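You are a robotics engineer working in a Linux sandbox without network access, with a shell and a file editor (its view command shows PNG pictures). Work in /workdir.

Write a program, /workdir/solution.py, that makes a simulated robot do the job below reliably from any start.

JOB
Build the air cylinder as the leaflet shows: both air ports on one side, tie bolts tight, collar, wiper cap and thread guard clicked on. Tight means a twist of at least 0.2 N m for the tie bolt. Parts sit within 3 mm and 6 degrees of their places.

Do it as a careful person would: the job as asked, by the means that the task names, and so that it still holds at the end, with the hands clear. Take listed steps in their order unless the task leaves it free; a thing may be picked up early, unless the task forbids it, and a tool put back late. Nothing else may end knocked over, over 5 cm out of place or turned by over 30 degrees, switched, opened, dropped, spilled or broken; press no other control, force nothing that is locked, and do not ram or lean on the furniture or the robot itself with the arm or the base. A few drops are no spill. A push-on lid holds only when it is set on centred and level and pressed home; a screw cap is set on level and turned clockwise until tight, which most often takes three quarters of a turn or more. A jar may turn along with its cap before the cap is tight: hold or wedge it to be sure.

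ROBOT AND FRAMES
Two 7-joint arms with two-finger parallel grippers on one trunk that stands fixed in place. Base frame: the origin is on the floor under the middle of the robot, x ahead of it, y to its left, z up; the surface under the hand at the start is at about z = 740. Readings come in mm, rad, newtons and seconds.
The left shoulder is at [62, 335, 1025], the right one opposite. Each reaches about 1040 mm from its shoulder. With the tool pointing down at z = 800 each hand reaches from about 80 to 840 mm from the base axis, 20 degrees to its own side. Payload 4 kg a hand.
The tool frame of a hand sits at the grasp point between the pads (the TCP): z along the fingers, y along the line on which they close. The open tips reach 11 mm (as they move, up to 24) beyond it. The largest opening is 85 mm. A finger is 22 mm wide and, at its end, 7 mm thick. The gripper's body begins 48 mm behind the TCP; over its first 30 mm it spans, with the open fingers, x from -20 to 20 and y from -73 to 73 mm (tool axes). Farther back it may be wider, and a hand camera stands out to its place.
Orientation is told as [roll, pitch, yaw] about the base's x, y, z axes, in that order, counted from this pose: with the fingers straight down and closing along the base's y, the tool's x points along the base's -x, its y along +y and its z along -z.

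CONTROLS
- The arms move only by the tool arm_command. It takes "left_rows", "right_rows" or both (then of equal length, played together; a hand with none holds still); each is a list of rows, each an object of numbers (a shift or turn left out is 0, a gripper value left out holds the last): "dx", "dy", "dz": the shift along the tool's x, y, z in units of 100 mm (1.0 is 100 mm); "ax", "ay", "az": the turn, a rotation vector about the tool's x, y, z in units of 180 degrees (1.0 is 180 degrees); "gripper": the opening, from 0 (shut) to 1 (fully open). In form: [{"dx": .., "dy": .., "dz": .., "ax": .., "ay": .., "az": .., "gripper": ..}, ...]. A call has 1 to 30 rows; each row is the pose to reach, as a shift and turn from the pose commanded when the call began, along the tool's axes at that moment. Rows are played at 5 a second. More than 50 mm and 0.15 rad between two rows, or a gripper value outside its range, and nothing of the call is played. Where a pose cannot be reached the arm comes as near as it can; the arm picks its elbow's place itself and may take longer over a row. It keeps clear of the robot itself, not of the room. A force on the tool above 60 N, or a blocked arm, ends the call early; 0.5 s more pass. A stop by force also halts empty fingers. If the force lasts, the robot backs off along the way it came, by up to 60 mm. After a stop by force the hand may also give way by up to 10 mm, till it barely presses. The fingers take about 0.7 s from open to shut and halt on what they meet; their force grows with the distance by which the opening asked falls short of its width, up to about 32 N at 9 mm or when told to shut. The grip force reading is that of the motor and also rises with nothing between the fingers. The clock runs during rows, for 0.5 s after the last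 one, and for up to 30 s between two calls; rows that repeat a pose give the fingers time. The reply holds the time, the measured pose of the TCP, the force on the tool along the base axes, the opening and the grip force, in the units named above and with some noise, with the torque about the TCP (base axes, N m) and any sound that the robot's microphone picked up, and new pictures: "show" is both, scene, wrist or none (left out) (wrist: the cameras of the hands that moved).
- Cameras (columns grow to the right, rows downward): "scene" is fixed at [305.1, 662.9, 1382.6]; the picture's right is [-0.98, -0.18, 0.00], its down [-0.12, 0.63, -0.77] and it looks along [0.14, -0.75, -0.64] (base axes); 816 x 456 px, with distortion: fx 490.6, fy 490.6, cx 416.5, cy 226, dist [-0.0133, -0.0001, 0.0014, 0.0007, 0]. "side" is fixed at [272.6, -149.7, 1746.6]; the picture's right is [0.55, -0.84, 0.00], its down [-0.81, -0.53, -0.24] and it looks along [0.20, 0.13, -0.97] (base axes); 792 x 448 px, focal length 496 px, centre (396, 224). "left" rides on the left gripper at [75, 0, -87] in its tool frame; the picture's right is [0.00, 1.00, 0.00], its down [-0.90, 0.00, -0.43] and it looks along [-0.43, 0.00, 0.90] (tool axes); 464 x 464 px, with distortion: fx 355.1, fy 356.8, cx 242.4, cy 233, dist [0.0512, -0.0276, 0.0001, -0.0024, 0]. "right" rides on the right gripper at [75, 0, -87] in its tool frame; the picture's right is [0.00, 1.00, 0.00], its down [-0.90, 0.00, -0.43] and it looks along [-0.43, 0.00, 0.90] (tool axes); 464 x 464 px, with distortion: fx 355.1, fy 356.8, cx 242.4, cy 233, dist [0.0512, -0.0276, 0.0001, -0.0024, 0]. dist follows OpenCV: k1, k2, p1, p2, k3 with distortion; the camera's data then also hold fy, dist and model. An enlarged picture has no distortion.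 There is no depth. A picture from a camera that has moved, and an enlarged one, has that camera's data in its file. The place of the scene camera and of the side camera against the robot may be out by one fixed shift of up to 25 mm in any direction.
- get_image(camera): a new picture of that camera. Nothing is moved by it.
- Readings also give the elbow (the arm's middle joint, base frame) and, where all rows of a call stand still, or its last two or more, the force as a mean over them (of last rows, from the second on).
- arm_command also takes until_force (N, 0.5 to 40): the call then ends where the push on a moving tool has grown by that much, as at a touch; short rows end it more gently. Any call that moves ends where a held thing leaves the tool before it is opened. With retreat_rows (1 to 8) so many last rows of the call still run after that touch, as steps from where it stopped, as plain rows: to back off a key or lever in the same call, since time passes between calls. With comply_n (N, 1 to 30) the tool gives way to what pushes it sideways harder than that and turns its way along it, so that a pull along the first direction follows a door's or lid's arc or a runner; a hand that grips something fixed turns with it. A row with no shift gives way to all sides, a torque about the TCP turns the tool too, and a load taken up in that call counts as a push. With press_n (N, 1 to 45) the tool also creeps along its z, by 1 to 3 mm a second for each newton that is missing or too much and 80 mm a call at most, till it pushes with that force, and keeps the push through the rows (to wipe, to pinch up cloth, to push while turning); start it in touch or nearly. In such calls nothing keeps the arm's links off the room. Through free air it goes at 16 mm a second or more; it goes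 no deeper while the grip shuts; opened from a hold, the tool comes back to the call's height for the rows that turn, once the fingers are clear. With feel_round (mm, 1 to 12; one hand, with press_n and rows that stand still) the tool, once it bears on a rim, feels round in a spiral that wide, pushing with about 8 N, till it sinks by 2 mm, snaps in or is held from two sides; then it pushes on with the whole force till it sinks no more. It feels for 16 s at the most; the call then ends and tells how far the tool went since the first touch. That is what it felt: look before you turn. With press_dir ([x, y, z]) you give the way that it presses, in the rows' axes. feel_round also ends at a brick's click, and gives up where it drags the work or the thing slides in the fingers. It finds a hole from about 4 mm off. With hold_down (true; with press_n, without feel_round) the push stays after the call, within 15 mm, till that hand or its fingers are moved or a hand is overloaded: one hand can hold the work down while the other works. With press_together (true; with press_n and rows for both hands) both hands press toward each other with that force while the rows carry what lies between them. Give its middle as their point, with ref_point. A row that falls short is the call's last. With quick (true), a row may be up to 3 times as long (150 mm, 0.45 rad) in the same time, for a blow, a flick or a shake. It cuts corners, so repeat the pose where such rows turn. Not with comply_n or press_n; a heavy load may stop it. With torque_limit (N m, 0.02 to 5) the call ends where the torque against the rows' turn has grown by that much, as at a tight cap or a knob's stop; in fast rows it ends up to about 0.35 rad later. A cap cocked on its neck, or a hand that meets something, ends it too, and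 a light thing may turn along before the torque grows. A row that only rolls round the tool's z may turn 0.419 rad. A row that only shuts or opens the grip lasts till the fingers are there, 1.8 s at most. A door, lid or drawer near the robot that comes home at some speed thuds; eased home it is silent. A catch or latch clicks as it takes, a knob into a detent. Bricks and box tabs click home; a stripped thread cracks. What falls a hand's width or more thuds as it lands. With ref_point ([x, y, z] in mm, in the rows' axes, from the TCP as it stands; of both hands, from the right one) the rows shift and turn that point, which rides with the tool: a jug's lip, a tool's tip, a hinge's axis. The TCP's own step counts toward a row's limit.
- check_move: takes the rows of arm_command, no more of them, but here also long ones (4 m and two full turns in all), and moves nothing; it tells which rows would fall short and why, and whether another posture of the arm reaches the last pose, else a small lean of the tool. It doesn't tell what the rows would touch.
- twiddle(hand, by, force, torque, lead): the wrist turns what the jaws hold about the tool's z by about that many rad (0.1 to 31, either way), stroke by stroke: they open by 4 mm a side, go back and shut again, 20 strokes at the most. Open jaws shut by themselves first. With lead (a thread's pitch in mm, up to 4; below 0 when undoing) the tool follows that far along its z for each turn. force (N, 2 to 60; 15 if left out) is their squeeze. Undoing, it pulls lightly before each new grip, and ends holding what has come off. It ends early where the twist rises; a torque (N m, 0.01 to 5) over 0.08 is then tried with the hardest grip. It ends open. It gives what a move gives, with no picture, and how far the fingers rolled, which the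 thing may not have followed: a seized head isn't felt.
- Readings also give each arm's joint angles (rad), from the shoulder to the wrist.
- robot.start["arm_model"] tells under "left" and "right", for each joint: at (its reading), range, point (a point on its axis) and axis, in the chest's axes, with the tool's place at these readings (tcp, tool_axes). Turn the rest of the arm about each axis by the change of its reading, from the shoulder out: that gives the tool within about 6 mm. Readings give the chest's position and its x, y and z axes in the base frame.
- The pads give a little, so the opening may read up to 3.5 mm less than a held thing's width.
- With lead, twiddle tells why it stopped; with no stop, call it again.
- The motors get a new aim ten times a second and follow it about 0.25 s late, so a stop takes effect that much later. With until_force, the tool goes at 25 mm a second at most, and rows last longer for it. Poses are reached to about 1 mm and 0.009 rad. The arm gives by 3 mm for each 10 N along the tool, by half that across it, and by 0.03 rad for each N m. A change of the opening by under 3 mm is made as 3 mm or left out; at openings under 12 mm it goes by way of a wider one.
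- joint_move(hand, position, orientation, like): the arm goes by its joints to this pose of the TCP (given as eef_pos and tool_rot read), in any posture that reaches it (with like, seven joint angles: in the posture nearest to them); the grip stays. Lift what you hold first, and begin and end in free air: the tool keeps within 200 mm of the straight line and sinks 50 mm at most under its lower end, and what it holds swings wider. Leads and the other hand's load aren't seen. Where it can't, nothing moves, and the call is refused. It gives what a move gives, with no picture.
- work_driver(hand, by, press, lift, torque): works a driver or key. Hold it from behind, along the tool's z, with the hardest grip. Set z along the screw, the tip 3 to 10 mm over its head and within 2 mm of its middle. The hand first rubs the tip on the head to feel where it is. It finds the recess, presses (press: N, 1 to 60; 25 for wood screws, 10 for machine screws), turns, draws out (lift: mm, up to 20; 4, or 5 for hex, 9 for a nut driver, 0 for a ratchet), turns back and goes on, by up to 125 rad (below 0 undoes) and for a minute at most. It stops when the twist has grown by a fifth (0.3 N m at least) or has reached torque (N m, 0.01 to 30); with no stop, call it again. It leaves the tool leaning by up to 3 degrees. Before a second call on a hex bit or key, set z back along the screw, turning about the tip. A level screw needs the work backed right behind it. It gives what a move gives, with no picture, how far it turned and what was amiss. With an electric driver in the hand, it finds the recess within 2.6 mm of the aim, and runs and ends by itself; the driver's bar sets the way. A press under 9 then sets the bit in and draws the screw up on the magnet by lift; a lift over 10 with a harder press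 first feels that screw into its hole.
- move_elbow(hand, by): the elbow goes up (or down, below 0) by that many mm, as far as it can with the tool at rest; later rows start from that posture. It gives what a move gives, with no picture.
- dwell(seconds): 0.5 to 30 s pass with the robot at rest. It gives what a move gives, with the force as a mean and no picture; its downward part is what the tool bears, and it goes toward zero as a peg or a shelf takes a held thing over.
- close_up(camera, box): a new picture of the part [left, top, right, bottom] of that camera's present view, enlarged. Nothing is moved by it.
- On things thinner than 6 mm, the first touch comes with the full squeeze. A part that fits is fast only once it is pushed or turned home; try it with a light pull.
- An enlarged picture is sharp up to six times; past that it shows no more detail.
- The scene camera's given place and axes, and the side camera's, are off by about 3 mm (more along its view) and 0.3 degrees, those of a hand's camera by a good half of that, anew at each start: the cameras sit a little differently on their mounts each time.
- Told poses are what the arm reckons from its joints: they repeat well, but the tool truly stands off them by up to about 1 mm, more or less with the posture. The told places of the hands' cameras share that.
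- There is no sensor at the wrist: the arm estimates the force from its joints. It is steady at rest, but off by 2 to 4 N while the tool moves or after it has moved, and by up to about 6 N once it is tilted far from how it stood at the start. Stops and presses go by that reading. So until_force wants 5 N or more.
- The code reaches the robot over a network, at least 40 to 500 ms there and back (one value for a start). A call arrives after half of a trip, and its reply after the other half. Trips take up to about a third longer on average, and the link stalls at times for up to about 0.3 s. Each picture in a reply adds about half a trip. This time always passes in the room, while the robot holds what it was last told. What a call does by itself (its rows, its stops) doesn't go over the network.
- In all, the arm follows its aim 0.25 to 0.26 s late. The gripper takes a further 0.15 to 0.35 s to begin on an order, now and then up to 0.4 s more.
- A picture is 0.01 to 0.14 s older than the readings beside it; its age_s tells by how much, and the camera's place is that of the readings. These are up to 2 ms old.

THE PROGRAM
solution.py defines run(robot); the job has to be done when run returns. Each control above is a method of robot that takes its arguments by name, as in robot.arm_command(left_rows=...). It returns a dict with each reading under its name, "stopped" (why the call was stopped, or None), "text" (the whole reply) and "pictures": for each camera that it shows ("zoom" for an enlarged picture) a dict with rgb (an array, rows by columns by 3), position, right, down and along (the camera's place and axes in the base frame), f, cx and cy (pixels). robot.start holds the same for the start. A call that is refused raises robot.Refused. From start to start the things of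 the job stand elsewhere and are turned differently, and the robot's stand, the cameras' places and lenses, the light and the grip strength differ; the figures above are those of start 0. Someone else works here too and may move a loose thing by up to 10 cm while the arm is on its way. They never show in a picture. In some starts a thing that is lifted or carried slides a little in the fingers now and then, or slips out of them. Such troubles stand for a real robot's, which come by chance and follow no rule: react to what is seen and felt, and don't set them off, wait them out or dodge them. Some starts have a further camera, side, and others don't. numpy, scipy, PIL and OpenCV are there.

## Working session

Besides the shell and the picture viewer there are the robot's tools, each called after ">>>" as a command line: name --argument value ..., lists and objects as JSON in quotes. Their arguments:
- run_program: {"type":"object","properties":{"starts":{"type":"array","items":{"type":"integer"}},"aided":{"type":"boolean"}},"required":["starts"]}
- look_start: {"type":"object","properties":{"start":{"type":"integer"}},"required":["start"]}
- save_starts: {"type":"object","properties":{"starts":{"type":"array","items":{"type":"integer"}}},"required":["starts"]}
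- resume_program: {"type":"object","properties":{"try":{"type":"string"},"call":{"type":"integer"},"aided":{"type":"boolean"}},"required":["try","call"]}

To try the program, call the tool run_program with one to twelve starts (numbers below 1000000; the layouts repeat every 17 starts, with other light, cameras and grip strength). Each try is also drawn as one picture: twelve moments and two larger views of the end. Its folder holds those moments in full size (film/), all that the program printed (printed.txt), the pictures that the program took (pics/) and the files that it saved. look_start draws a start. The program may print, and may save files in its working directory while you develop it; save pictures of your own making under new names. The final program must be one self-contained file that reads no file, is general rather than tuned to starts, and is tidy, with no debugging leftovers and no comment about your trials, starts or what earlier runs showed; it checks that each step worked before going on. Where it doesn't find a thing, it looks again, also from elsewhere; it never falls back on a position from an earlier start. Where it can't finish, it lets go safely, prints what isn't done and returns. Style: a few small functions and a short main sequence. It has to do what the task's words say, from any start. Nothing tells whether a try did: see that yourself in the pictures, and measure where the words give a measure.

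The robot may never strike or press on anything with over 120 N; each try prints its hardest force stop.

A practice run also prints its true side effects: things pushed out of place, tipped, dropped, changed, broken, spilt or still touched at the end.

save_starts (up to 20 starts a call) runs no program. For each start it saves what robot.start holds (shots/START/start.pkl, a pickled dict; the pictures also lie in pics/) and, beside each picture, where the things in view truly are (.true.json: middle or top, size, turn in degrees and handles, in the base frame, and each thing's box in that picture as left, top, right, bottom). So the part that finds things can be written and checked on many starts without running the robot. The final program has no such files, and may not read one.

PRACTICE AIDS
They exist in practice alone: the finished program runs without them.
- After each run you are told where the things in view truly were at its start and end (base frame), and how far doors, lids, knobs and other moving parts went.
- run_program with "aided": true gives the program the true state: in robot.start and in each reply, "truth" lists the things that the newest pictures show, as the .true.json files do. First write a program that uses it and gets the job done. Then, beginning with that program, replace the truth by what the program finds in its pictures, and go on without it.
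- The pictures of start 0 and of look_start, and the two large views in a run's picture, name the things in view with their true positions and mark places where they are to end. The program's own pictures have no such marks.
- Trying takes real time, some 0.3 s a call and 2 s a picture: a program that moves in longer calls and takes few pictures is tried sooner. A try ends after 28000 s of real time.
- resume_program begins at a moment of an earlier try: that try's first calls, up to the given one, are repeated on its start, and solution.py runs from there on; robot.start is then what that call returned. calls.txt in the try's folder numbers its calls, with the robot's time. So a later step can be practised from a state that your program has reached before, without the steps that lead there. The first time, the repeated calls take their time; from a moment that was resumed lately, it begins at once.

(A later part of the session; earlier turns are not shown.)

View /workdir/m1.png

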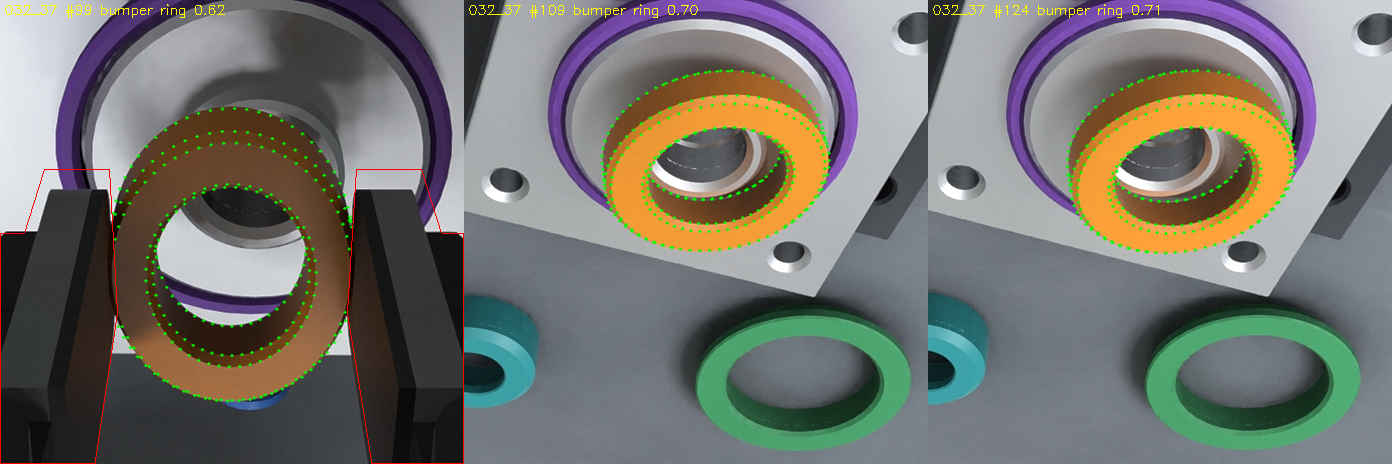

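```bash
cd /workdir && wc -l src/*.py && cat src/a_geometry.py src/b_view.py
```

```text
  197 src/a_geometry.py
  141 src/b_view.py
  132 src/c_find.py
  166 src/d_bench.py
  156 src/e_arm.py
  180 src/f_plan.py
  201 src/g_moves.py
  213 src/h_job.py
 1386 total
"""Assembles the air cylinder of the leaflet with two arms and their hand cameras.

Parts are found and measured by fitting their known outlines to the pictures. Grasps and paths
are chosen against a height map of the bench. Lengths are in mm, angles in rad; a pose is a
point and a rotation matrix, and the point of a part is the middle of its underside.
"""
from dataclasses import dataclass, replace
from functools import lru_cache
from itertools import product

import cv2
import numpy as np
from scipy.optimize import least_squares
from scipy.spatial.transform import Rotation

TABLE = 740.0
LEVEL = np.eye(3)
UP = np.array([0.0, 0.0, 1.0])
DOWN = np.diag([-1.0, 1.0, -1.0])


class Trouble(Exception):
    """A step did not work out."""


# ---------------------------------------------------------------- geometry

def turn(vector):
    return Rotation.from_rotvec(vector).as_matrix()


def rz(angle):
    c, s = np.cos(angle), np.sin(angle)
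    return np.array([[c, -s, 0], [s, c, 0], [0, 0, 1]])


def ry(angle):
    c, s = np.cos(angle), np.sin(angle)
    return np.array([[c, 0, s], [0, 1, 0], [-s, 0, c]])


def tool(yaw, lean=0.0):
    """Fingers down, leaning about their closing line so that the camera comes lower."""
    return rz(yaw) @ ry(-lean) @ DOWN


def unit(v):
    return v / (np.linalg.norm(v, axis=-1, keepdims=True) + 1e-9)


def gap(a, b):
    """Distance as seen from above."""
    return np.linalg.norm((np.asarray(a) - b)[..., :2], axis=-1)


def heading(Q):
    return np.arctan2(Q[1, 0], Q[0, 0])


def tilt(Q):
    return np.arccos(np.clip(Q[2, 2], -1, 1))


def along(axis):
    """A frame with this z axis and a level y axis."""
    return rz(np.arctan2(axis[1], axis[0])) @ ry(np.arccos(np.clip(unit(axis)[2], -1, 1)))


def circle(r, z=0.0, n=16):
    a = np.linspace(0, 2 * np.pi, n, endpoint=False)
    return np.c_[r * np.cos(a), r * np.sin(a), np.full(n, z)]


def drum(r, low, high):
    return np.vstack([circle(r, low), circle(r, high)])


def box(xs, ys, zs, step=np.inf):
    """Corners of a box, or points about `step` apart on its faces."""
    axes = [np.linspace(a, b, max(2, int(np.ceil(abs(b - a) / step)) + 1)) for a, b in (xs, ys, zs)]
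    P = np.array(list(product(*axes)))
    return P[((P == P.min(0)) | (P == P.max(0))).any(1)]


# ---------------------------------------------------------------- the parts

class Shape:
    """A turned profile (radius, height), on a square plate with four bolt holes if `plate` is its top."""

    def __init__(self, profile, face, colour, hulls=None, plate=None):
        self.profile, self.plate = np.array(profile, float), plate
        self.radius, self.height = self.profile.max(0)
        self.face, self.colour = face, colour
        self.hulls = hulls or [drum(self.radius, 0, self.height)]
        self.extent = max(gap(h, 0).max() for h in self.hulls)
        section = np.zeros((int(self.height * 10) + 3, int(self.radius * 10) + 3), np.uint8)
        cv2.fillPoly(section, [np.round(self.profile * 10).astype(np.int32)], 1)
        self.section = cv2.erode(section, np.ones((3, 3)))

    def edges(self, eye):
        """Points and tangents of the edges that are seen from `eye`, in the part's own frame."""
        curves = []

        def hoop(r, z, middle=(0, 0, 0)):
            P = circle(r, z, int(16 + 2.5 * r))
            curves.append((P + middle, unit(np.cross(UP, P))))

        def line(a, b):
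            steps = np.linspace(0, 1, int(np.linalg.norm(b - a) / 2) + 3)[1:-1, None]
            curves.append((a + steps * (b - a), 0 * steps + unit(b - a)))

        for (r, z), (r2, z2) in zip(self.profile, np.roll(self.profile, -1, 0)):
            if r > 0 and (self.plate is None or z >= self.plate):
                hoop(r, z)
            if r == r2 and z2 > z + 2 and gap(eye, 0) > r > 0:
                for side in (-1, 1):
                    Q = rz(np.arctan2(eye[1], eye[0]) + side * np.arccos(r / gap(eye, 0)))
                    line(Q @ [r, 0, z], Q @ [r, 0, z2])
        for k in range(4 if self.plate else 0):
            Q = rz(k * np.pi / 2)
            line(Q @ [39.8, -39.8, self.plate], Q @ [39.8, 39.8, self.plate])
            hoop(4.7, self.plate, Q @ HOLE)
            hoop(3.2, self.plate - 1.5, Q @ HOLE)
        P, T = map(np.vstack, zip(*curves))
        steps = np.geomspace(0.4, max(self.height, 2 * self.radius), 50)[:, None]
        X = P[:, None] + unit(eye - P)[:, None] * steps
        i, j = np.round(X[..., 2] * 10).astype(int), np.round(gap(X, 0) * 10).astype(int)
        inside = (i >= 0) & (i < self.section.shape[0]) & (j < self.section.shape[1])
        seen = ~(self.section[i * inside, j * inside] * inside).any(1)
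        return P[seen], T[seen]


def ring(outer, bore, height, colour, bevel=1.0, bore_bevel=1.0):
    a, b, c, d = bore / 2, outer / 2, bore_bevel, bevel
    profile = [(a + c, 0), (b - d, 0), (b, d), (b, height - d), (b - d, height), (a + c, height), (a, height - c), (a, c)]
    return Shape(profile, (a, b, height - 0.5), colour)


HOLE = np.array([30.0, 30.0, 0.0])
METAL = (0.02, -0.03)
# face: inner radius, outer radius and height of what shows from above; colour: log red/green, log blue/green.
SHAPES = {
    'base': Shape([(0, 34), (24.6, 34), (24.6, 38.8), (23.4, 40), (12, 40), (12, 44), (11, 45), (9.7, 45), (8.5, 43.8),
                   (8.5, 21), (0, 21)], (26, 38, 34), METAL, plate=34,
                  hulls=[box((-40, 40), (-60, 60), (0, 10), 12), box((-40, 40), (-40, 40), (0, 34)), drum(25, 34, 40),
                         drum(12, 40, 45), box((40, 56), (-8, 8), (12, 30))]),
    'barrel seal': ring(57, 50, 4, (0.29, 0.42), 0.9, 1.1),
    'bumper ring': ring(40, 25, 8, (0.32, -0.65)),
    'piston rod': Shape([(0, 0), (7, 0), (8, 1), (8, 24), (24, 24), (24, 28.5), (23.5, 29), (12, 29), (12, 64), (10.5, 65.5),
                         (8, 65.5), (8, 159.5), (5.8, 161), (5.8, 175), (4.8, 176), (0, 176)], (13, 24, 28), METAL,
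                        hulls=[drum(24, 24, 29), drum(12, 0, 65), drum(8, 65, 160), drum(6, 160, 176)]),
    'piston seal': Shape([(13.5, 0), (24, 0), (24.4, 0.8), (23, 4.5), (24.4, 8.2), (24, 9), (16.8, 7), (15, 9), (13.5, 9),
                          (12.5, 8), (12.5, 1)], (12.5, 24.4, 8.5), (-0.44, 0.37)),
    'guide ring': ring(48.8, 25, 10, METAL, 0.9),
    'magnet ring': ring(47, 25, 8, (0.29, -0.16)),
    'piston disc': ring(48.3, 16.8, 8, METAL, 1.1),
    'collar': ring(28, 16.7, 12, (0.17, -0.56), 0.8),
    'barrel': ring(57, 50, 96, METAL, 0.2, 1.4),
    'stepped seal': Shape([(20.5, 0), (23, 0), (24.5, 1.5), (24.5, 6), (28.5, 6), (28.5, 8.5), (28, 9), (21.5, 9), (20.5, 8)],
                          (20.5, 28.5, 8.5), (-0.57, -0.37)),
    'head': Shape([(16.9, 26), (16.9, 37.7), (16.6, 38), (12.8, 38), (12, 37.2), (12, 18), (8.5, 18), (8.5, 0), (16.9, 0)],
                  (19, 38, 26), METAL, plate=26,
                  hulls=[box((-40, 40), (-40, 40), (0, 26), 12), drum(17, 26, 38), box((40, 56), (-8, 8), (6, 24))]),
    'tie bolt': Shape([(0, 0), (2.5, 0), (3, 0.5), (3, 16), (3, 135), (7, 135), (7, 147), (12.3, 147), (12.3, 161), (0, 161)],
                      (0, 12.3, 160), METAL, hulls=[drum(3, 0, 135), drum(12.5, 135, 161)]),
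    'guide bush': ring(23.2, 16.8, 26, (0.26, -0.4), 0.8, 0.8),
    'wiper cap': Shape([(15.5, 0), (16.2, 0.7), (16.2, 11), (14.2, 13), (8.4, 13), (8.4, 10), (13, 10), (13, 0)],
                       (8.4, 16, 12), (-0.65, -0.02)),
    'thread guard': Shape([(0, 0), (9.5, 0), (9.5, 16.5), (8, 18), (0, 18)], (0, 9.4, 16.5), (0.9, 0.0)),
}


@dataclass(eq=False)
class Part:
    """A part and its pose; the x axis of the base and of the head points to the air port."""
    name: str
    at: np.ndarray
    Q: np.ndarray

    @property
    def shape(self):
        return SHAPES[self.name]

    def point(self, local):
        return self.at + np.asarray(local, float) @ self.Q.T

    def solids(self):
        return [self.point(hull) for hull in self.shape.hulls]

    def raised(self, height):
        return Part(self.name, self.at + height * UP, self.Q)

    def showpiece(self):
        """Points round that portion of the part by which it is measured."""
        if self.shape.plate:
            return self.point(box((-40, 40), (-40, 40), (self.shape.plate, self.shape.height)))
        return np.vstack(self.solids()[-1:] if self.name == 'tie bolt' and tilt(self.Q) < 0.2 else self.solids())


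# ---------------------------------------------------------------- pictures

def edge_field(image, blur):
    """Edge strength (0 to 1) with the direction of the edge's normal as a doubled complex angle."""
    soft = cv2.GaussianBlur(image, (0, 0), blur)
    g = cv2.Sobel(soft, -1, 1, 0) + 1j * cv2.Sobel(soft, -1, 0, 1)
    return (g * g).sum(2) / (np.linalg.norm(g, axis=2) + 20) ** 2


class View:
    """A picture with its camera. `hidden` marks the pixels that nearer things cover."""

    def __init__(self, picture, correction=np.zeros(6), grey=None):
        self.told = picture
        axes = np.array([picture['right'], picture['down'], picture['along']]).T
        self.eye = picture['position'] + axes @ correction[:3]
        self.axes = axes @ turn(correction[3:] / 100)
        self.focal = np.array([picture['f'], picture.get('fy', picture['f'])])
        self.centre = np.array([picture['cx'], picture['cy']])
        self.dist = np.array(picture.get('dist', np.zeros(5)), float)
        self.rgb = picture['rgb'].astype(np.float32)
        self.soft = cv2.GaussianBlur(self.rgb, (0, 0), 0.8)
        self.hidden = np.zeros(self.rgb.shape[:2], np.uint8)
        self.grey = np.log(np.median(self.rgb[:len(self.rgb) * 2 // 3:4, ::4], (0, 1)) + 10) if grey is None else grey
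        self.field = lru_cache(None)(lambda blur: edge_field(self.rgb, blur))
        self.plan = lru_cache(2)(self.plan)

    def depth(self, P):
        return (P - self.eye) @ self.axes[:, 2]

    def project(self, P):
        d = (P - self.eye) @ self.axes
        x, y = np.moveaxis(np.clip(d[..., :2] / np.maximum(d[..., 2:], 1), -1.5, 1.5), -1, 0)
        k1, k2, p1, p2 = self.dist[:4]
        r2 = x * x + y * y
        s = 1 + k1 * r2 + k2 * r2 * r2 + 2 * p1 * y + 2 * p2 * x
        return np.stack([x * s + p2 * r2, y * s + p1 * r2], -1) * self.focal + self.centre

    def ray(self, uv):
        xy = cv2.undistortPoints(((np.reshape(uv, (-1, 1, 2)) - self.centre) / self.focal), np.eye(3), self.dist)[:, 0]
        return unit(np.c_[xy, np.ones(len(xy))] @ self.axes.T)

    def hide(self, solids):
        for solid in solids:
            solid = solid[self.depth(solid) > 10]
            if len(solid) > 2:
                cv2.fillConvexPoly(self.hidden, cv2.convexHull(self.project(solid).astype(np.int32)), 1)
        return self

    def hide_hand(self, solids):
        """Hides the pads, and what is black where the rest of the hand may be."""
        light = np.log(self.soft + 10).max(2) - self.grey.max()
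        self.hide(solids[4:]).hidden &= cv2.dilate((light < -0.55).astype(np.uint8), np.ones((9, 9)))
        return self.hide(solids[:4])

    def sample(self, image, uv, blank=0):
        """The image's nearest pixels; `blank` outside the picture and where it is hidden."""
        u, v = np.moveaxis(np.rint(uv).astype(int), -1, 0)
        height, width = self.hidden.shape
        cu, cv = u.clip(2, width - 3), v.clip(2, height - 3)
        return np.where((cu == u) & (cv == v) & (self.hidden[cv, cu] == 0), image[cv, cu], blank)

    def shows(self, P):
        return self.sample(self.hidden, self.project(P), 1) == 0

    def colours(self, P):
        """Log red/green, log blue/green and log brightness at the visible points, against the picture's median."""
        u, v = np.rint(self.project(P[self.shows(P)])).astype(int).T
        c = np.log(self.rgb[v, u] + 10) - self.grey
        return np.c_[c[:, 0] - c[:, 1], c[:, 2] - c[:, 1], c.max(1)] if len(c) else np.zeros((1, 3))

    def plan(self, height, area, pixel):
        """The edge field of a level plane over `area` (x range, y range), as seen from straight above."""
        x, y = np.meshgrid(np.arange(*area[0], pixel), np.arange(*area[1], pixel))
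        uv = self.project(np.dstack([x, y, np.full(x.shape, height)])).astype(np.float32)
        return x, y, uv, edge_field(cv2.remap(self.rgb, uv[..., 0], uv[..., 1], cv2.INTER_LINEAR), 0.8)

    def outline(self, shape, at, Q):
        """The visible edge points of a shape, with their pixels and their normals in the picture."""
        P, T = shape.edges(np.linalg.solve(Q, self.eye - at))
        P, T = at + P @ Q.T, T @ Q.T
        P, T = P[self.shows(P)], T[self.shows(P)]
        uv = self.project(P)
        return P, uv, unit(self.project(P + 0.1 * T) - uv)[:, ::-1] * [-1, 1]

    def search(self, shape, at, Q, reach, pivot=np.inf):
        """The best level shift of an outline within `reach`, and its score. A pivot height stays put."""
        P, uv, normal = self.outline(shape, at, Q)
        if len(P) < 20:
            return at, 0.0
        scale = self.focal[0] / self.depth(P).mean()
        step = max(0.3, 0.7 / scale, reach / 25)
        ticks = np.arange(-reach, reach + step / 2, step)
        shifts = np.stack(np.meshgrid(ticks, ticks), -1).reshape(-1, 2)
        share = 1 - (P - at) @ Q[:, 2:] / pivot
        moves = np.stack([self.project(P + share * way) - uv for way in LEVEL[:2]])
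        edges = self.sample(self.field(round(max(0.7, 0.8 * step * scale), 1)), uv + np.tensordot(shifts, moves, 1))
        scores = (edges * (normal @ [1, -1j]) ** 2).real.mean(1)
        return at + [*shifts[scores.argmax()], 0], scores.max()

    def pull(self, uv, normal, spread):
        """How far along their normals the nearest edges lie from these pixels, and how clear they are."""
        d = np.arange(-np.ceil(3 * spread) - 1, np.ceil(3 * spread) + 1.1, 0.5)
        X = (uv[:, None] + normal[:, None] * d[:, None]).astype(np.float32)
        strips = cv2.remap(self.soft, X[..., 0], X[..., 1], cv2.INTER_LINEAR, borderMode=cv2.BORDER_REPLICATE)
        slope = np.linalg.norm(np.gradient(strips, d, axis=1), axis=2)
        bell = np.exp(-0.5 * (d / spread) ** 2)
        weight = slope * slope / (slope + 6) * bell + 1e-9
        return weight @ d / weight.sum(1), weight.sum(1) / (weight.sum(1) + 2 * bell.sum())

    def refine(self, shape, at, Q, play, spreads, frame=LEVEL):
        """Settles an outline on the edges. `play` is the expected error along the frame's axes and about them."""
        P0, _, normal = self.outline(shape, at, Q)
        if len(P0) < 20:
            return at, Q
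        x, stiffness, middle = np.zeros(6), (np.array(play) + 1e-6) ** -2.0, P0.mean(0)
        for spread in spreads:
            arms = (P0 - middle) @ turn(frame @ x[3:]).T
            P = middle + frame @ x[:3] + arms
            uv = self.project(P)
            offset, weight = self.pull(uv, normal, spread)
            ways = [*frame.T, *(np.cross(axis, arms) for axis in frame.T)]
            J = np.array([((self.project(P + way / 1000) - uv) * normal).sum(1) * 1000 for way in ways])
            x += np.linalg.solve(J * weight / 4 @ J.T + np.diag(stiffness), J * weight / 4 @ offset * 1.5 - x * stiffness)
        return middle + frame @ x[:3] + turn(frame @ x[3:]) @ (at - middle), turn(frame @ x[3:]) @ Q

    def fit(self, shape, at, Q, reach, play, deep=0, frame=LEVEL):
        """The pose near a guess, also up to `deep` along the line of sight, and its score."""
        sight, fits = unit(at + Q[:, 2] * shape.face[2] - self.eye), []
        for d in np.arange(-deep, deep + 1, 1.5):
            pose = self.search(shape, at + sight * d, Q, reach)[0], Q
            for spreads in ((6, 5, 4, 3, 3, 2), (2, 2, 1.5, 1.5, 1, 1, 1)):
                pose = self.refine(shape, *pose, play, spreads, frame)
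            fits.append((*pose, self.search(shape, *pose, 0)[1]))
        return max(fits, key=lambda t: t[2])

    def in_sight(self, part):
        """The share of a part's edges that the picture can show."""
        return self.shows(part.point(part.shape.edges((self.eye - part.at) @ part.Q)[0])).mean()
```

```bash
cd /workdir && cat src/c_find.py src/d_bench.py
```

```text
# ---------------------------------------------------------------- finding parts

def colour_match(view, part):
    """The share of the part's upper face that has the right colour and is evenly bright."""
    inner, outer, height = part.shape.face
    radii = inner + min(2, (outer - inner) / 2), (inner + outer) / 2
    seen, wanted = view.colours(part.point(np.vstack([circle(r, height, 24) for r in radii]))), np.array(part.shape.colour)
    hue = 1 / (1 + (gap(seen, [*wanted, 0]) / (0.12 + 0.35 * np.linalg.norm(wanted))) ** 4)
    light = np.median(seen[:, 2])
    plausible = light < -0.2 if part.name == 'tie bolt' else light > -0.5
    return plausible * np.mean(hue / (1 + ((seen[:, 2] - light) / 0.55) ** 4))


def judge(view, part, reach):
    """How well the view shows the part within `reach` of this place (0 to 1), and the part moved there."""
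    at, score = view.search(part.shape, part.at, part.Q, reach)
    part = Part(part.name, at, part.Q)
    return score * colour_match(view, part) * np.sqrt(view.in_sight(part)), part


def face_port(view, part):
    """Turns a base or a head by quarter turns so that its x axis points to the brass and blue air port."""
    def evidence(Q):
        nut, collet = (view.colours(part.at + box((x, x + 3), (-4, 4), (z, z + 3), 2) @ Q.T) @ [1, -1, 0]
                       for x, z in ((43, part.shape.plate - 10), (51, part.shape.plate - 10)))
        return np.percentile(nut, 80) - np.percentile(collet, 20)
    part.Q = max((part.Q @ rz(k * np.pi / 2) for k in range(4)), key=evidence)
    return evidence(part.Q)


def dark_bore(view, part):
    """Near 1 for the through bore of the head, near 0 for the shallow socket of the base."""
    darkest = np.percentile(view.colours(part.point(np.vstack([circle(r, 25) for r in (2, 5, 8)])))[:, 2], 10)
    return 1 / (1 + np.exp((darkest + 0.75) / 0.1))


@lru_cache(None)
def stencils(name, pixel):
    """The outline of a part's upper face as kernels for an edge field, one for each heading worth trying."""
    shape = SHAPES[name]
    if shape.plate:
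        P, T = shape.edges(1000 * UP)
        P, T = P[gap(P, 0) > 30], T[gap(P, 0) > 30]
    else:
        P = np.vstack([circle(r, 0, 90) for r in shape.face[:2] if r > 0])
        T = unit(np.cross(UP, P))
    half, kernels = int(gap(P, 0).max() / pixel) + 2, []
    for yaw in np.radians(np.arange(0, 90, 5) if shape.plate else [0]):
        kernel = np.zeros((2 * half + 1,) * 2, complex)
        i, j, _ = (np.rint(P @ rz(yaw).T / pixel).astype(int).clip(-half, half) + half).T
        np.add.at(kernel, (j, i), -(T @ rz(yaw).T @ [1, 1j, 0]) ** 2 / len(P))
        kernels.append((yaw, kernel))
    return kernels


def upright_candidates(view, name, floor, area, most=4, pixel=1.25):
    """Places in `area` (x range, y range) where the part may stand at height `floor`, with their scores."""
    shape = SHAPES[name]
    area = tuple((max(low, middle - 320), min(high, middle + 320)) for (low, high), middle in zip(area, view.eye))
    if any(high - low < 60 for low, high in area):
        return []
    x, y, uv, field = view.plan(4 * round((floor + shape.face[2]) / 4), area, pixel)
    field = field * (view.sample(view.hidden, uv, 1) == 0)
    yaws, kernels = zip(*stencils(name, pixel))
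    maps = np.array([cv2.filter2D(field.real, -1, k.real) + cv2.filter2D(field.imag, -1, k.imag) for k in kernels])
    best, found = maps.max(0), []
    for _ in range(5 * most):
        j, i = np.unravel_index(best.argmax(), best.shape)
        if best[j, i] < 0.05 or len(found) == most:
            break
        cv2.circle(best, (i, j), int(0.6 * shape.face[1] / pixel), -1, -1)
        part = Part(name, np.array([x[j, i], y[j, i], floor]), rz(yaws[maps[:, j, i].argmax()]))
        if colour_match(view, part) > 0.2:
            score, part = judge(view, part, 2)
            if shape.plate:
                score *= np.clip(face_port(view, part), 0.5, 1)
            if shape.plate and floor == TABLE:
                score *= 1 - 0.6 * abs(dark_bore(view, part) - (name == 'head'))
            found.append((score, part))
    return found


def fallen_candidates(view, name):
    """Poses in which a long part may lie or lean on the table, from the straight edges in the picture."""
    shape, found = SHAPES[name], []
    walls = [(r, z, z2) for (r, z), (r2, z2) in zip(shape.profile, shape.profile[1:]) if r == r2 and z2 > z + 2]
    shaft, low, high = max(walls, key=lambda wall: wall[2] - wall[1])
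    flanks = np.array([(side * r, z) for r, a, b in walls for z in np.arange(a + 2, b, 5) for side in (-1, 1)])
    rims = np.array([(side * r, z) for r, a, b in walls for z in (a, b) for side in (-1, 1)])
    segments = cv2.createLineSegmentDetector().detect(view.rgb.mean(2).astype(np.uint8))[0]
    for ends in [] if segments is None else segments.reshape(-1, 2, 2).astype(float):
        first, last = view.ray(ends)
        sight, across = unit(first + last), unit(np.cross(first, last))
        length = np.linalg.norm(last - first) * (view.eye[2] - TABLE) / max(-sight[2], 0.1)
        if not 0.3 * (high - low) < length < 1.6 * shape.height or view.sample(view.hidden, ends.mean(0), 1):
            continue
        angle = np.radians(np.arange(0, 360, 3))[:, None]
        axes = np.cos(angle) * sight + np.sin(angle) * unit(last - first)
        axes = axes[(axes[:, 2] > -0.2) & (abs(axes @ sight) < 0.9)]
        lift = (np.outer(gap(axes, 0), shape.profile[:, 0]) - np.outer(axes[:, 2], shape.profile[:, 1])).max(1)
        k, station, offset = np.array(list(product(range(len(axes)), np.arange(low, high, 3), np.linspace(-shaft, shaft, 5)))).T
        axis, lift = axes[k.astype(int)], lift[k.astype(int)]
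        at = view.eye + offset[:, None] * across - station[:, None] * axis
        at += sight * ((TABLE + lift - at[:, 2]) / sight[2])[:, None]
        field = view.field(1.0) * (unit(ends[1] - ends[0]) @ [1, -1j]) ** 2
        score = sum(sign * view.sample(field.real, view.project(at[:, None] + P[:, :1] * way + P[:, 1:] * axis[:, None])).sum(1)
                    for sign, P, way in ((-1, flanks, across), (1, rims, np.cross(axis, across)[:, None])))
        found.append((score.max(), Part(name, at[score.argmax()], along(axis[score.argmax()]))))
    parts = [part for _, part in sorted(found, key=lambda t: -t[0])[:5]]
    for part in parts:
        part.at, part.Q = view.refine(shape, part.at, part.Q, (3, 3, 1, 0.05, 0.05, 0.05), (2, 2, 1.5, 1.5, 1, 1))
    return [judge(view, part, 0.5) for part in parts]


def locate(views, corners, around, reach):
    """The level pose of a fixture, near `around`, in which its outline through `corners` fits the views best."""
    sides = [np.linspace(a, b, int(np.linalg.norm(b - a) / 14) + 3) for a, b in zip(corners, np.roll(corners, -1, 0))]
    P, T = np.vstack([side[1:-1] for side in sides]), np.vstack([unit(side[2:] - side[1:-1]) for side in sides])
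    at, yaw = np.array(around, float), 0.0
    for reach, step, sweep, blur in ((reach, 6, 0.2, 3.0), (12, 1.5, 0.04, 1.0)):
        ticks = np.arange(-reach, reach + 1, step)
        places, yaws = at + list(product(ticks, ticks, [0])), yaw + np.linspace(-sweep, sweep, 9)
        scores = np.zeros((len(yaws), len(places)))
        for (k, angle), view in product(enumerate(yaws), views):
            X = P @ rz(angle).T
            tangent = unit(view.project(at + X + T @ rz(angle).T) - view.project(at + X)) @ [1, -1j]
            scores[k] -= (view.sample(view.field(blur), view.project(places[:, None] + X)) * tangent ** 2).real.mean(1)
        k, i = np.unravel_index(scores.argmax(), scores.shape)
        at, yaw = places[i], yaws[k]
    return at, rz(yaw), scores.max()


# ---------------------------------------------------------------- the bench

MARGINS = (-2, 0, 2, 4, 8, 14, 24)
CROWDING = np.array([np.inf, 16, 8, 4, 2, 0.8, 0.3, 0])  # cost by the number of margins that are kept
RACK_TOP = np.array([(-25, -43, 42), (25, -43, 42), (25, -267, 42), (-25, -267, 42)], float)
LEAFLET_FACE = np.array([(0, -210, 1), (0, 210, 1), (145, 210, 251), (145, -210, 251)], float)
RAILS = 13.7  # the barrel seal is laid out on two rails of this height
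# Distinct colours come first, so that the grey parts are looked for among fewer things.
PLAIN_FIRST = ('barrel seal', 'stepped seal', 'piston seal', 'piston seal', 'bumper ring', 'wiper cap', 'thread guard',
               'collar', 'magnet ring', 'guide bush', 'head', 'base', 'piston disc', 'guide ring', 'barrel', 'piston rod',
               *['tie bolt'] * 4)
LONG = ('piston rod', 'barrel', 'tie bolt', 'guide bush')


class Relief:
    """Height maps of what stands on the bench, widened by each of the margins."""
    CORNER, CELL = np.array([0, -750]), 2.0

    def __init__(self, solids):
        top = np.full((750, 600), TABLE, np.float32)
        for solid in sorted(solids, key=lambda s: s[:, 2].max()):
            cells = np.rint((solid[:, :2] - self.CORNER) / self.CELL).astype(np.int32)
            cv2.fillConvexPoly(top, cv2.convexHull(cells), float(solid[:, 2].max()))
        self.maps = [(cv2.erode if m < 0 else cv2.dilate)(top, cv2.getStructuringElement(cv2.MORPH_ELLIPSE, (abs(m) + 1,) * 2))
                     for m in MARGINS]

    def cells(self, P):
        i, j = np.moveaxis(np.rint((P[..., :2] - self.CORNER) / self.CELL).astype(int), -1, 0)
        return j.clip(0, 749) * 600 + i.clip(0, 599)

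    def room(self, P):
        """The level distance from each point to the nearest thing."""
        return self.CELL * cv2.distanceTransform((self.maps[1] <= TABLE).astype(np.uint8), cv2.DIST_L2, 5).take(self.cells(P))

    def rises(self, P, slack=np.inf):
        """For each margin: how far each set of points has to go up to keep it. `slack` caps the margin below."""
        cells = self.cells(P)
        return np.array([(top.take(cells) + np.minimum(m, slack) - P[..., 2]).max(-1) for m, top in zip(MARGINS, self.maps)])

    def crowding(self, P, slack=np.inf):
        return CROWDING[(self.rises(P, slack) <= 0.01).sum(0)]


class Bench:
    """What stands where: the furniture, the loose parts, and the cylinder as far as it is built."""

    def __init__(self):
        self.rack = self.leaflet = None
        self.loose, self.built = [], []

    @property
    def base(self):
        return self.built[0]

    def on_rack(self, P):
        return self.rack[0] + np.asarray(P, float) @ self.rack[1].T

    def in_rack(self, part):
        return part.name == 'tie bolt' and tilt(part.Q) < 0.2 and abs((part.at - self.rack[0]) @ self.rack[1][:, 0]) < 10

    def fixtures(self):
        at, Q = self.leaflet
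        slabs = [at + box((x - 2, 280 - 0.8 * x), (-212, 212), (0, 1.75 * (x + 10))) @ Q.T for x in range(0, 150, 10)]
        return slabs + [self.on_rack(box((-26, 26), ys, (0, top))) for ys, top in (((-267, -43), 42), ((-345, -267), 26))]

    def surroundings(self):
        """The stand of the barrel seal, the two walls, and the work place beyond the tape."""
        return [self.on_rack(box(*spans)) for spans in (
            ((-26, 26), (-43, 38), (0, RAILS - 1)), ((-900, 500), (-800, -457), (0, 900)), ((335, 600), (-800, 900), (0, 900)),
            ((-320, 335), (460, 900), (0, 80)), ((80, 335), (460, 900), (0, 300)))]

    def solids(self, without=()):
        return self.fixtures() + [s for part in self.loose + self.built if part not in without for s in part.solids()]

    def relief(self, without=()):
        return Relief(self.solids(without) + self.surroundings() if self.rack else [])

    def beside(self, point):
        """The solids other than those that stand round this point."""
        return self.solids([part for part in self.loose + self.built if gap(part.at, point) < 10])

    def flush_with(self, goal):
        """The built parts that the fingers come down on by design when they set a part on the cylinder."""
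        on_cylinder = self.built and gap(goal.at, self.base.at) < 45
        return [part for part in self.built if on_cylinder and part.name not in ('piston rod', 'tie bolt')]

    def in_front_of(self, part, height):
        """What may cover a view from above onto the part at this height."""
        return [np.maximum(s, [-np.inf, -np.inf, height]) for s in self.solids([part]) if s[:, 2].max() > height + 1]

    def area(self):
        corners = self.on_rack([(-345, -470, 0), (335, 450, 0)])
        return tuple(zip(*corners[:, :2]))

    def free_places(self):
        return self.on_rack(list(product(range(-280, 200, 12), range(-390, 340, 12), [0])))

    def shift_cylinder(self, anchor, at, Q):
        """Takes the built parts along to where one of them has been seen."""
        spin, old = rz(heading(Q @ anchor.Q.T)), anchor.at.copy()
        for part in self.built:
            part.at, part.Q = np.append(at[:2], old[2]) + spin @ (part.at - old), spin @ part.Q

    def anchor(self):
        """The square part that is on top of the cylinder, by which it is located."""
        return [part for part in self.built if part.shape.plate][-1]

    def find_fixtures(self, views):
        at, Q, score = locate(views, RACK_TOP, (650, -90, TABLE), 240)
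        if score < 0.8:
            raise Trouble('the bolt rack is not in sight')
        self.rack = at, Q
        self.leaflet = locate(views, LEAFLET_FACE, self.on_rack((100, 165, 0)), 90)[:2]
        self.loose = [Part('tie bolt', self.on_rack((0, -71 - 56 * k, 5)), Q) for k in range(4)]

    def find(self, views, name):
        found = [c for view in views for c in upright_candidates(view, name, TABLE, self.area()) if gap(c[1].at, self.rack[0]) > 35]
        if name == 'barrel seal':
            found += [c for view in views for c in upright_candidates(view, name, TABLE + RAILS, self.area())
                      if gap(c[1].at, self.rack[0]) < 25]
        if name in LONG and max((score for score, _ in found), default=0) < 0.45:
            found += [(score + 0.15, part) for view in views for score, part in fallen_candidates(view, name)]
        score, part = max(found, key=lambda t: t[0], default=(0, None))
        return part if score > 0.4 else None

    def follow_cylinder(self, views):
        """Looks for the cylinder if it does not stand where it stood."""
        anchor = self.anchor()
        if max(judge(view, anchor, 4)[0] for view in views) < 0.3:
            found = [c for view in views for c in upright_candidates(view, anchor.name, anchor.at[2], self.area())]
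            score, seen = max((c for c in found if gap(c[1].at, anchor.at) < 130), key=lambda t: t[0], default=(0, None))
            if score > 0.3:
                self.shift_cylinder(anchor, seen.at, seen.Q)

    def update(self, views):
        """Confirms the known parts, and looks for the others. Returns the names of those that are not found."""
        def hide(solids):
            for view in views:
                view.hide(solids)

        if self.rack is None:
            self.find_fixtures(views)
        hide(self.fixtures()[:-2])
        if self.built:
            self.follow_cylinder(views)
        doubtful = []
        for part in [part for part in self.loose if not self.in_rack(part)]:
            score, moved = max((judge(view, part, 4) for view in views), key=lambda t: t[0])
            self.loose.remove(part)
            (self.loose if score > 0.4 else doubtful).append(moved if score > 0.4 else part)
        wanted, missing = list(PLAIN_FIRST), []
        for part in self.loose + self.built:
            hide(part.solids())
            wanted.remove(part.name)
        for name in wanted:
            if name != 'barrel seal':
                hide(self.fixtures()[-2:])
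            part = self.find(views, name) or next((p for p in doubtful if p.name == name and p not in self.loose), None)
            if part is None:
                missing.append(name)
            else:
                (self.built if name == 'base' else self.loose).append(part)
                hide(part.solids())
        return missing
```

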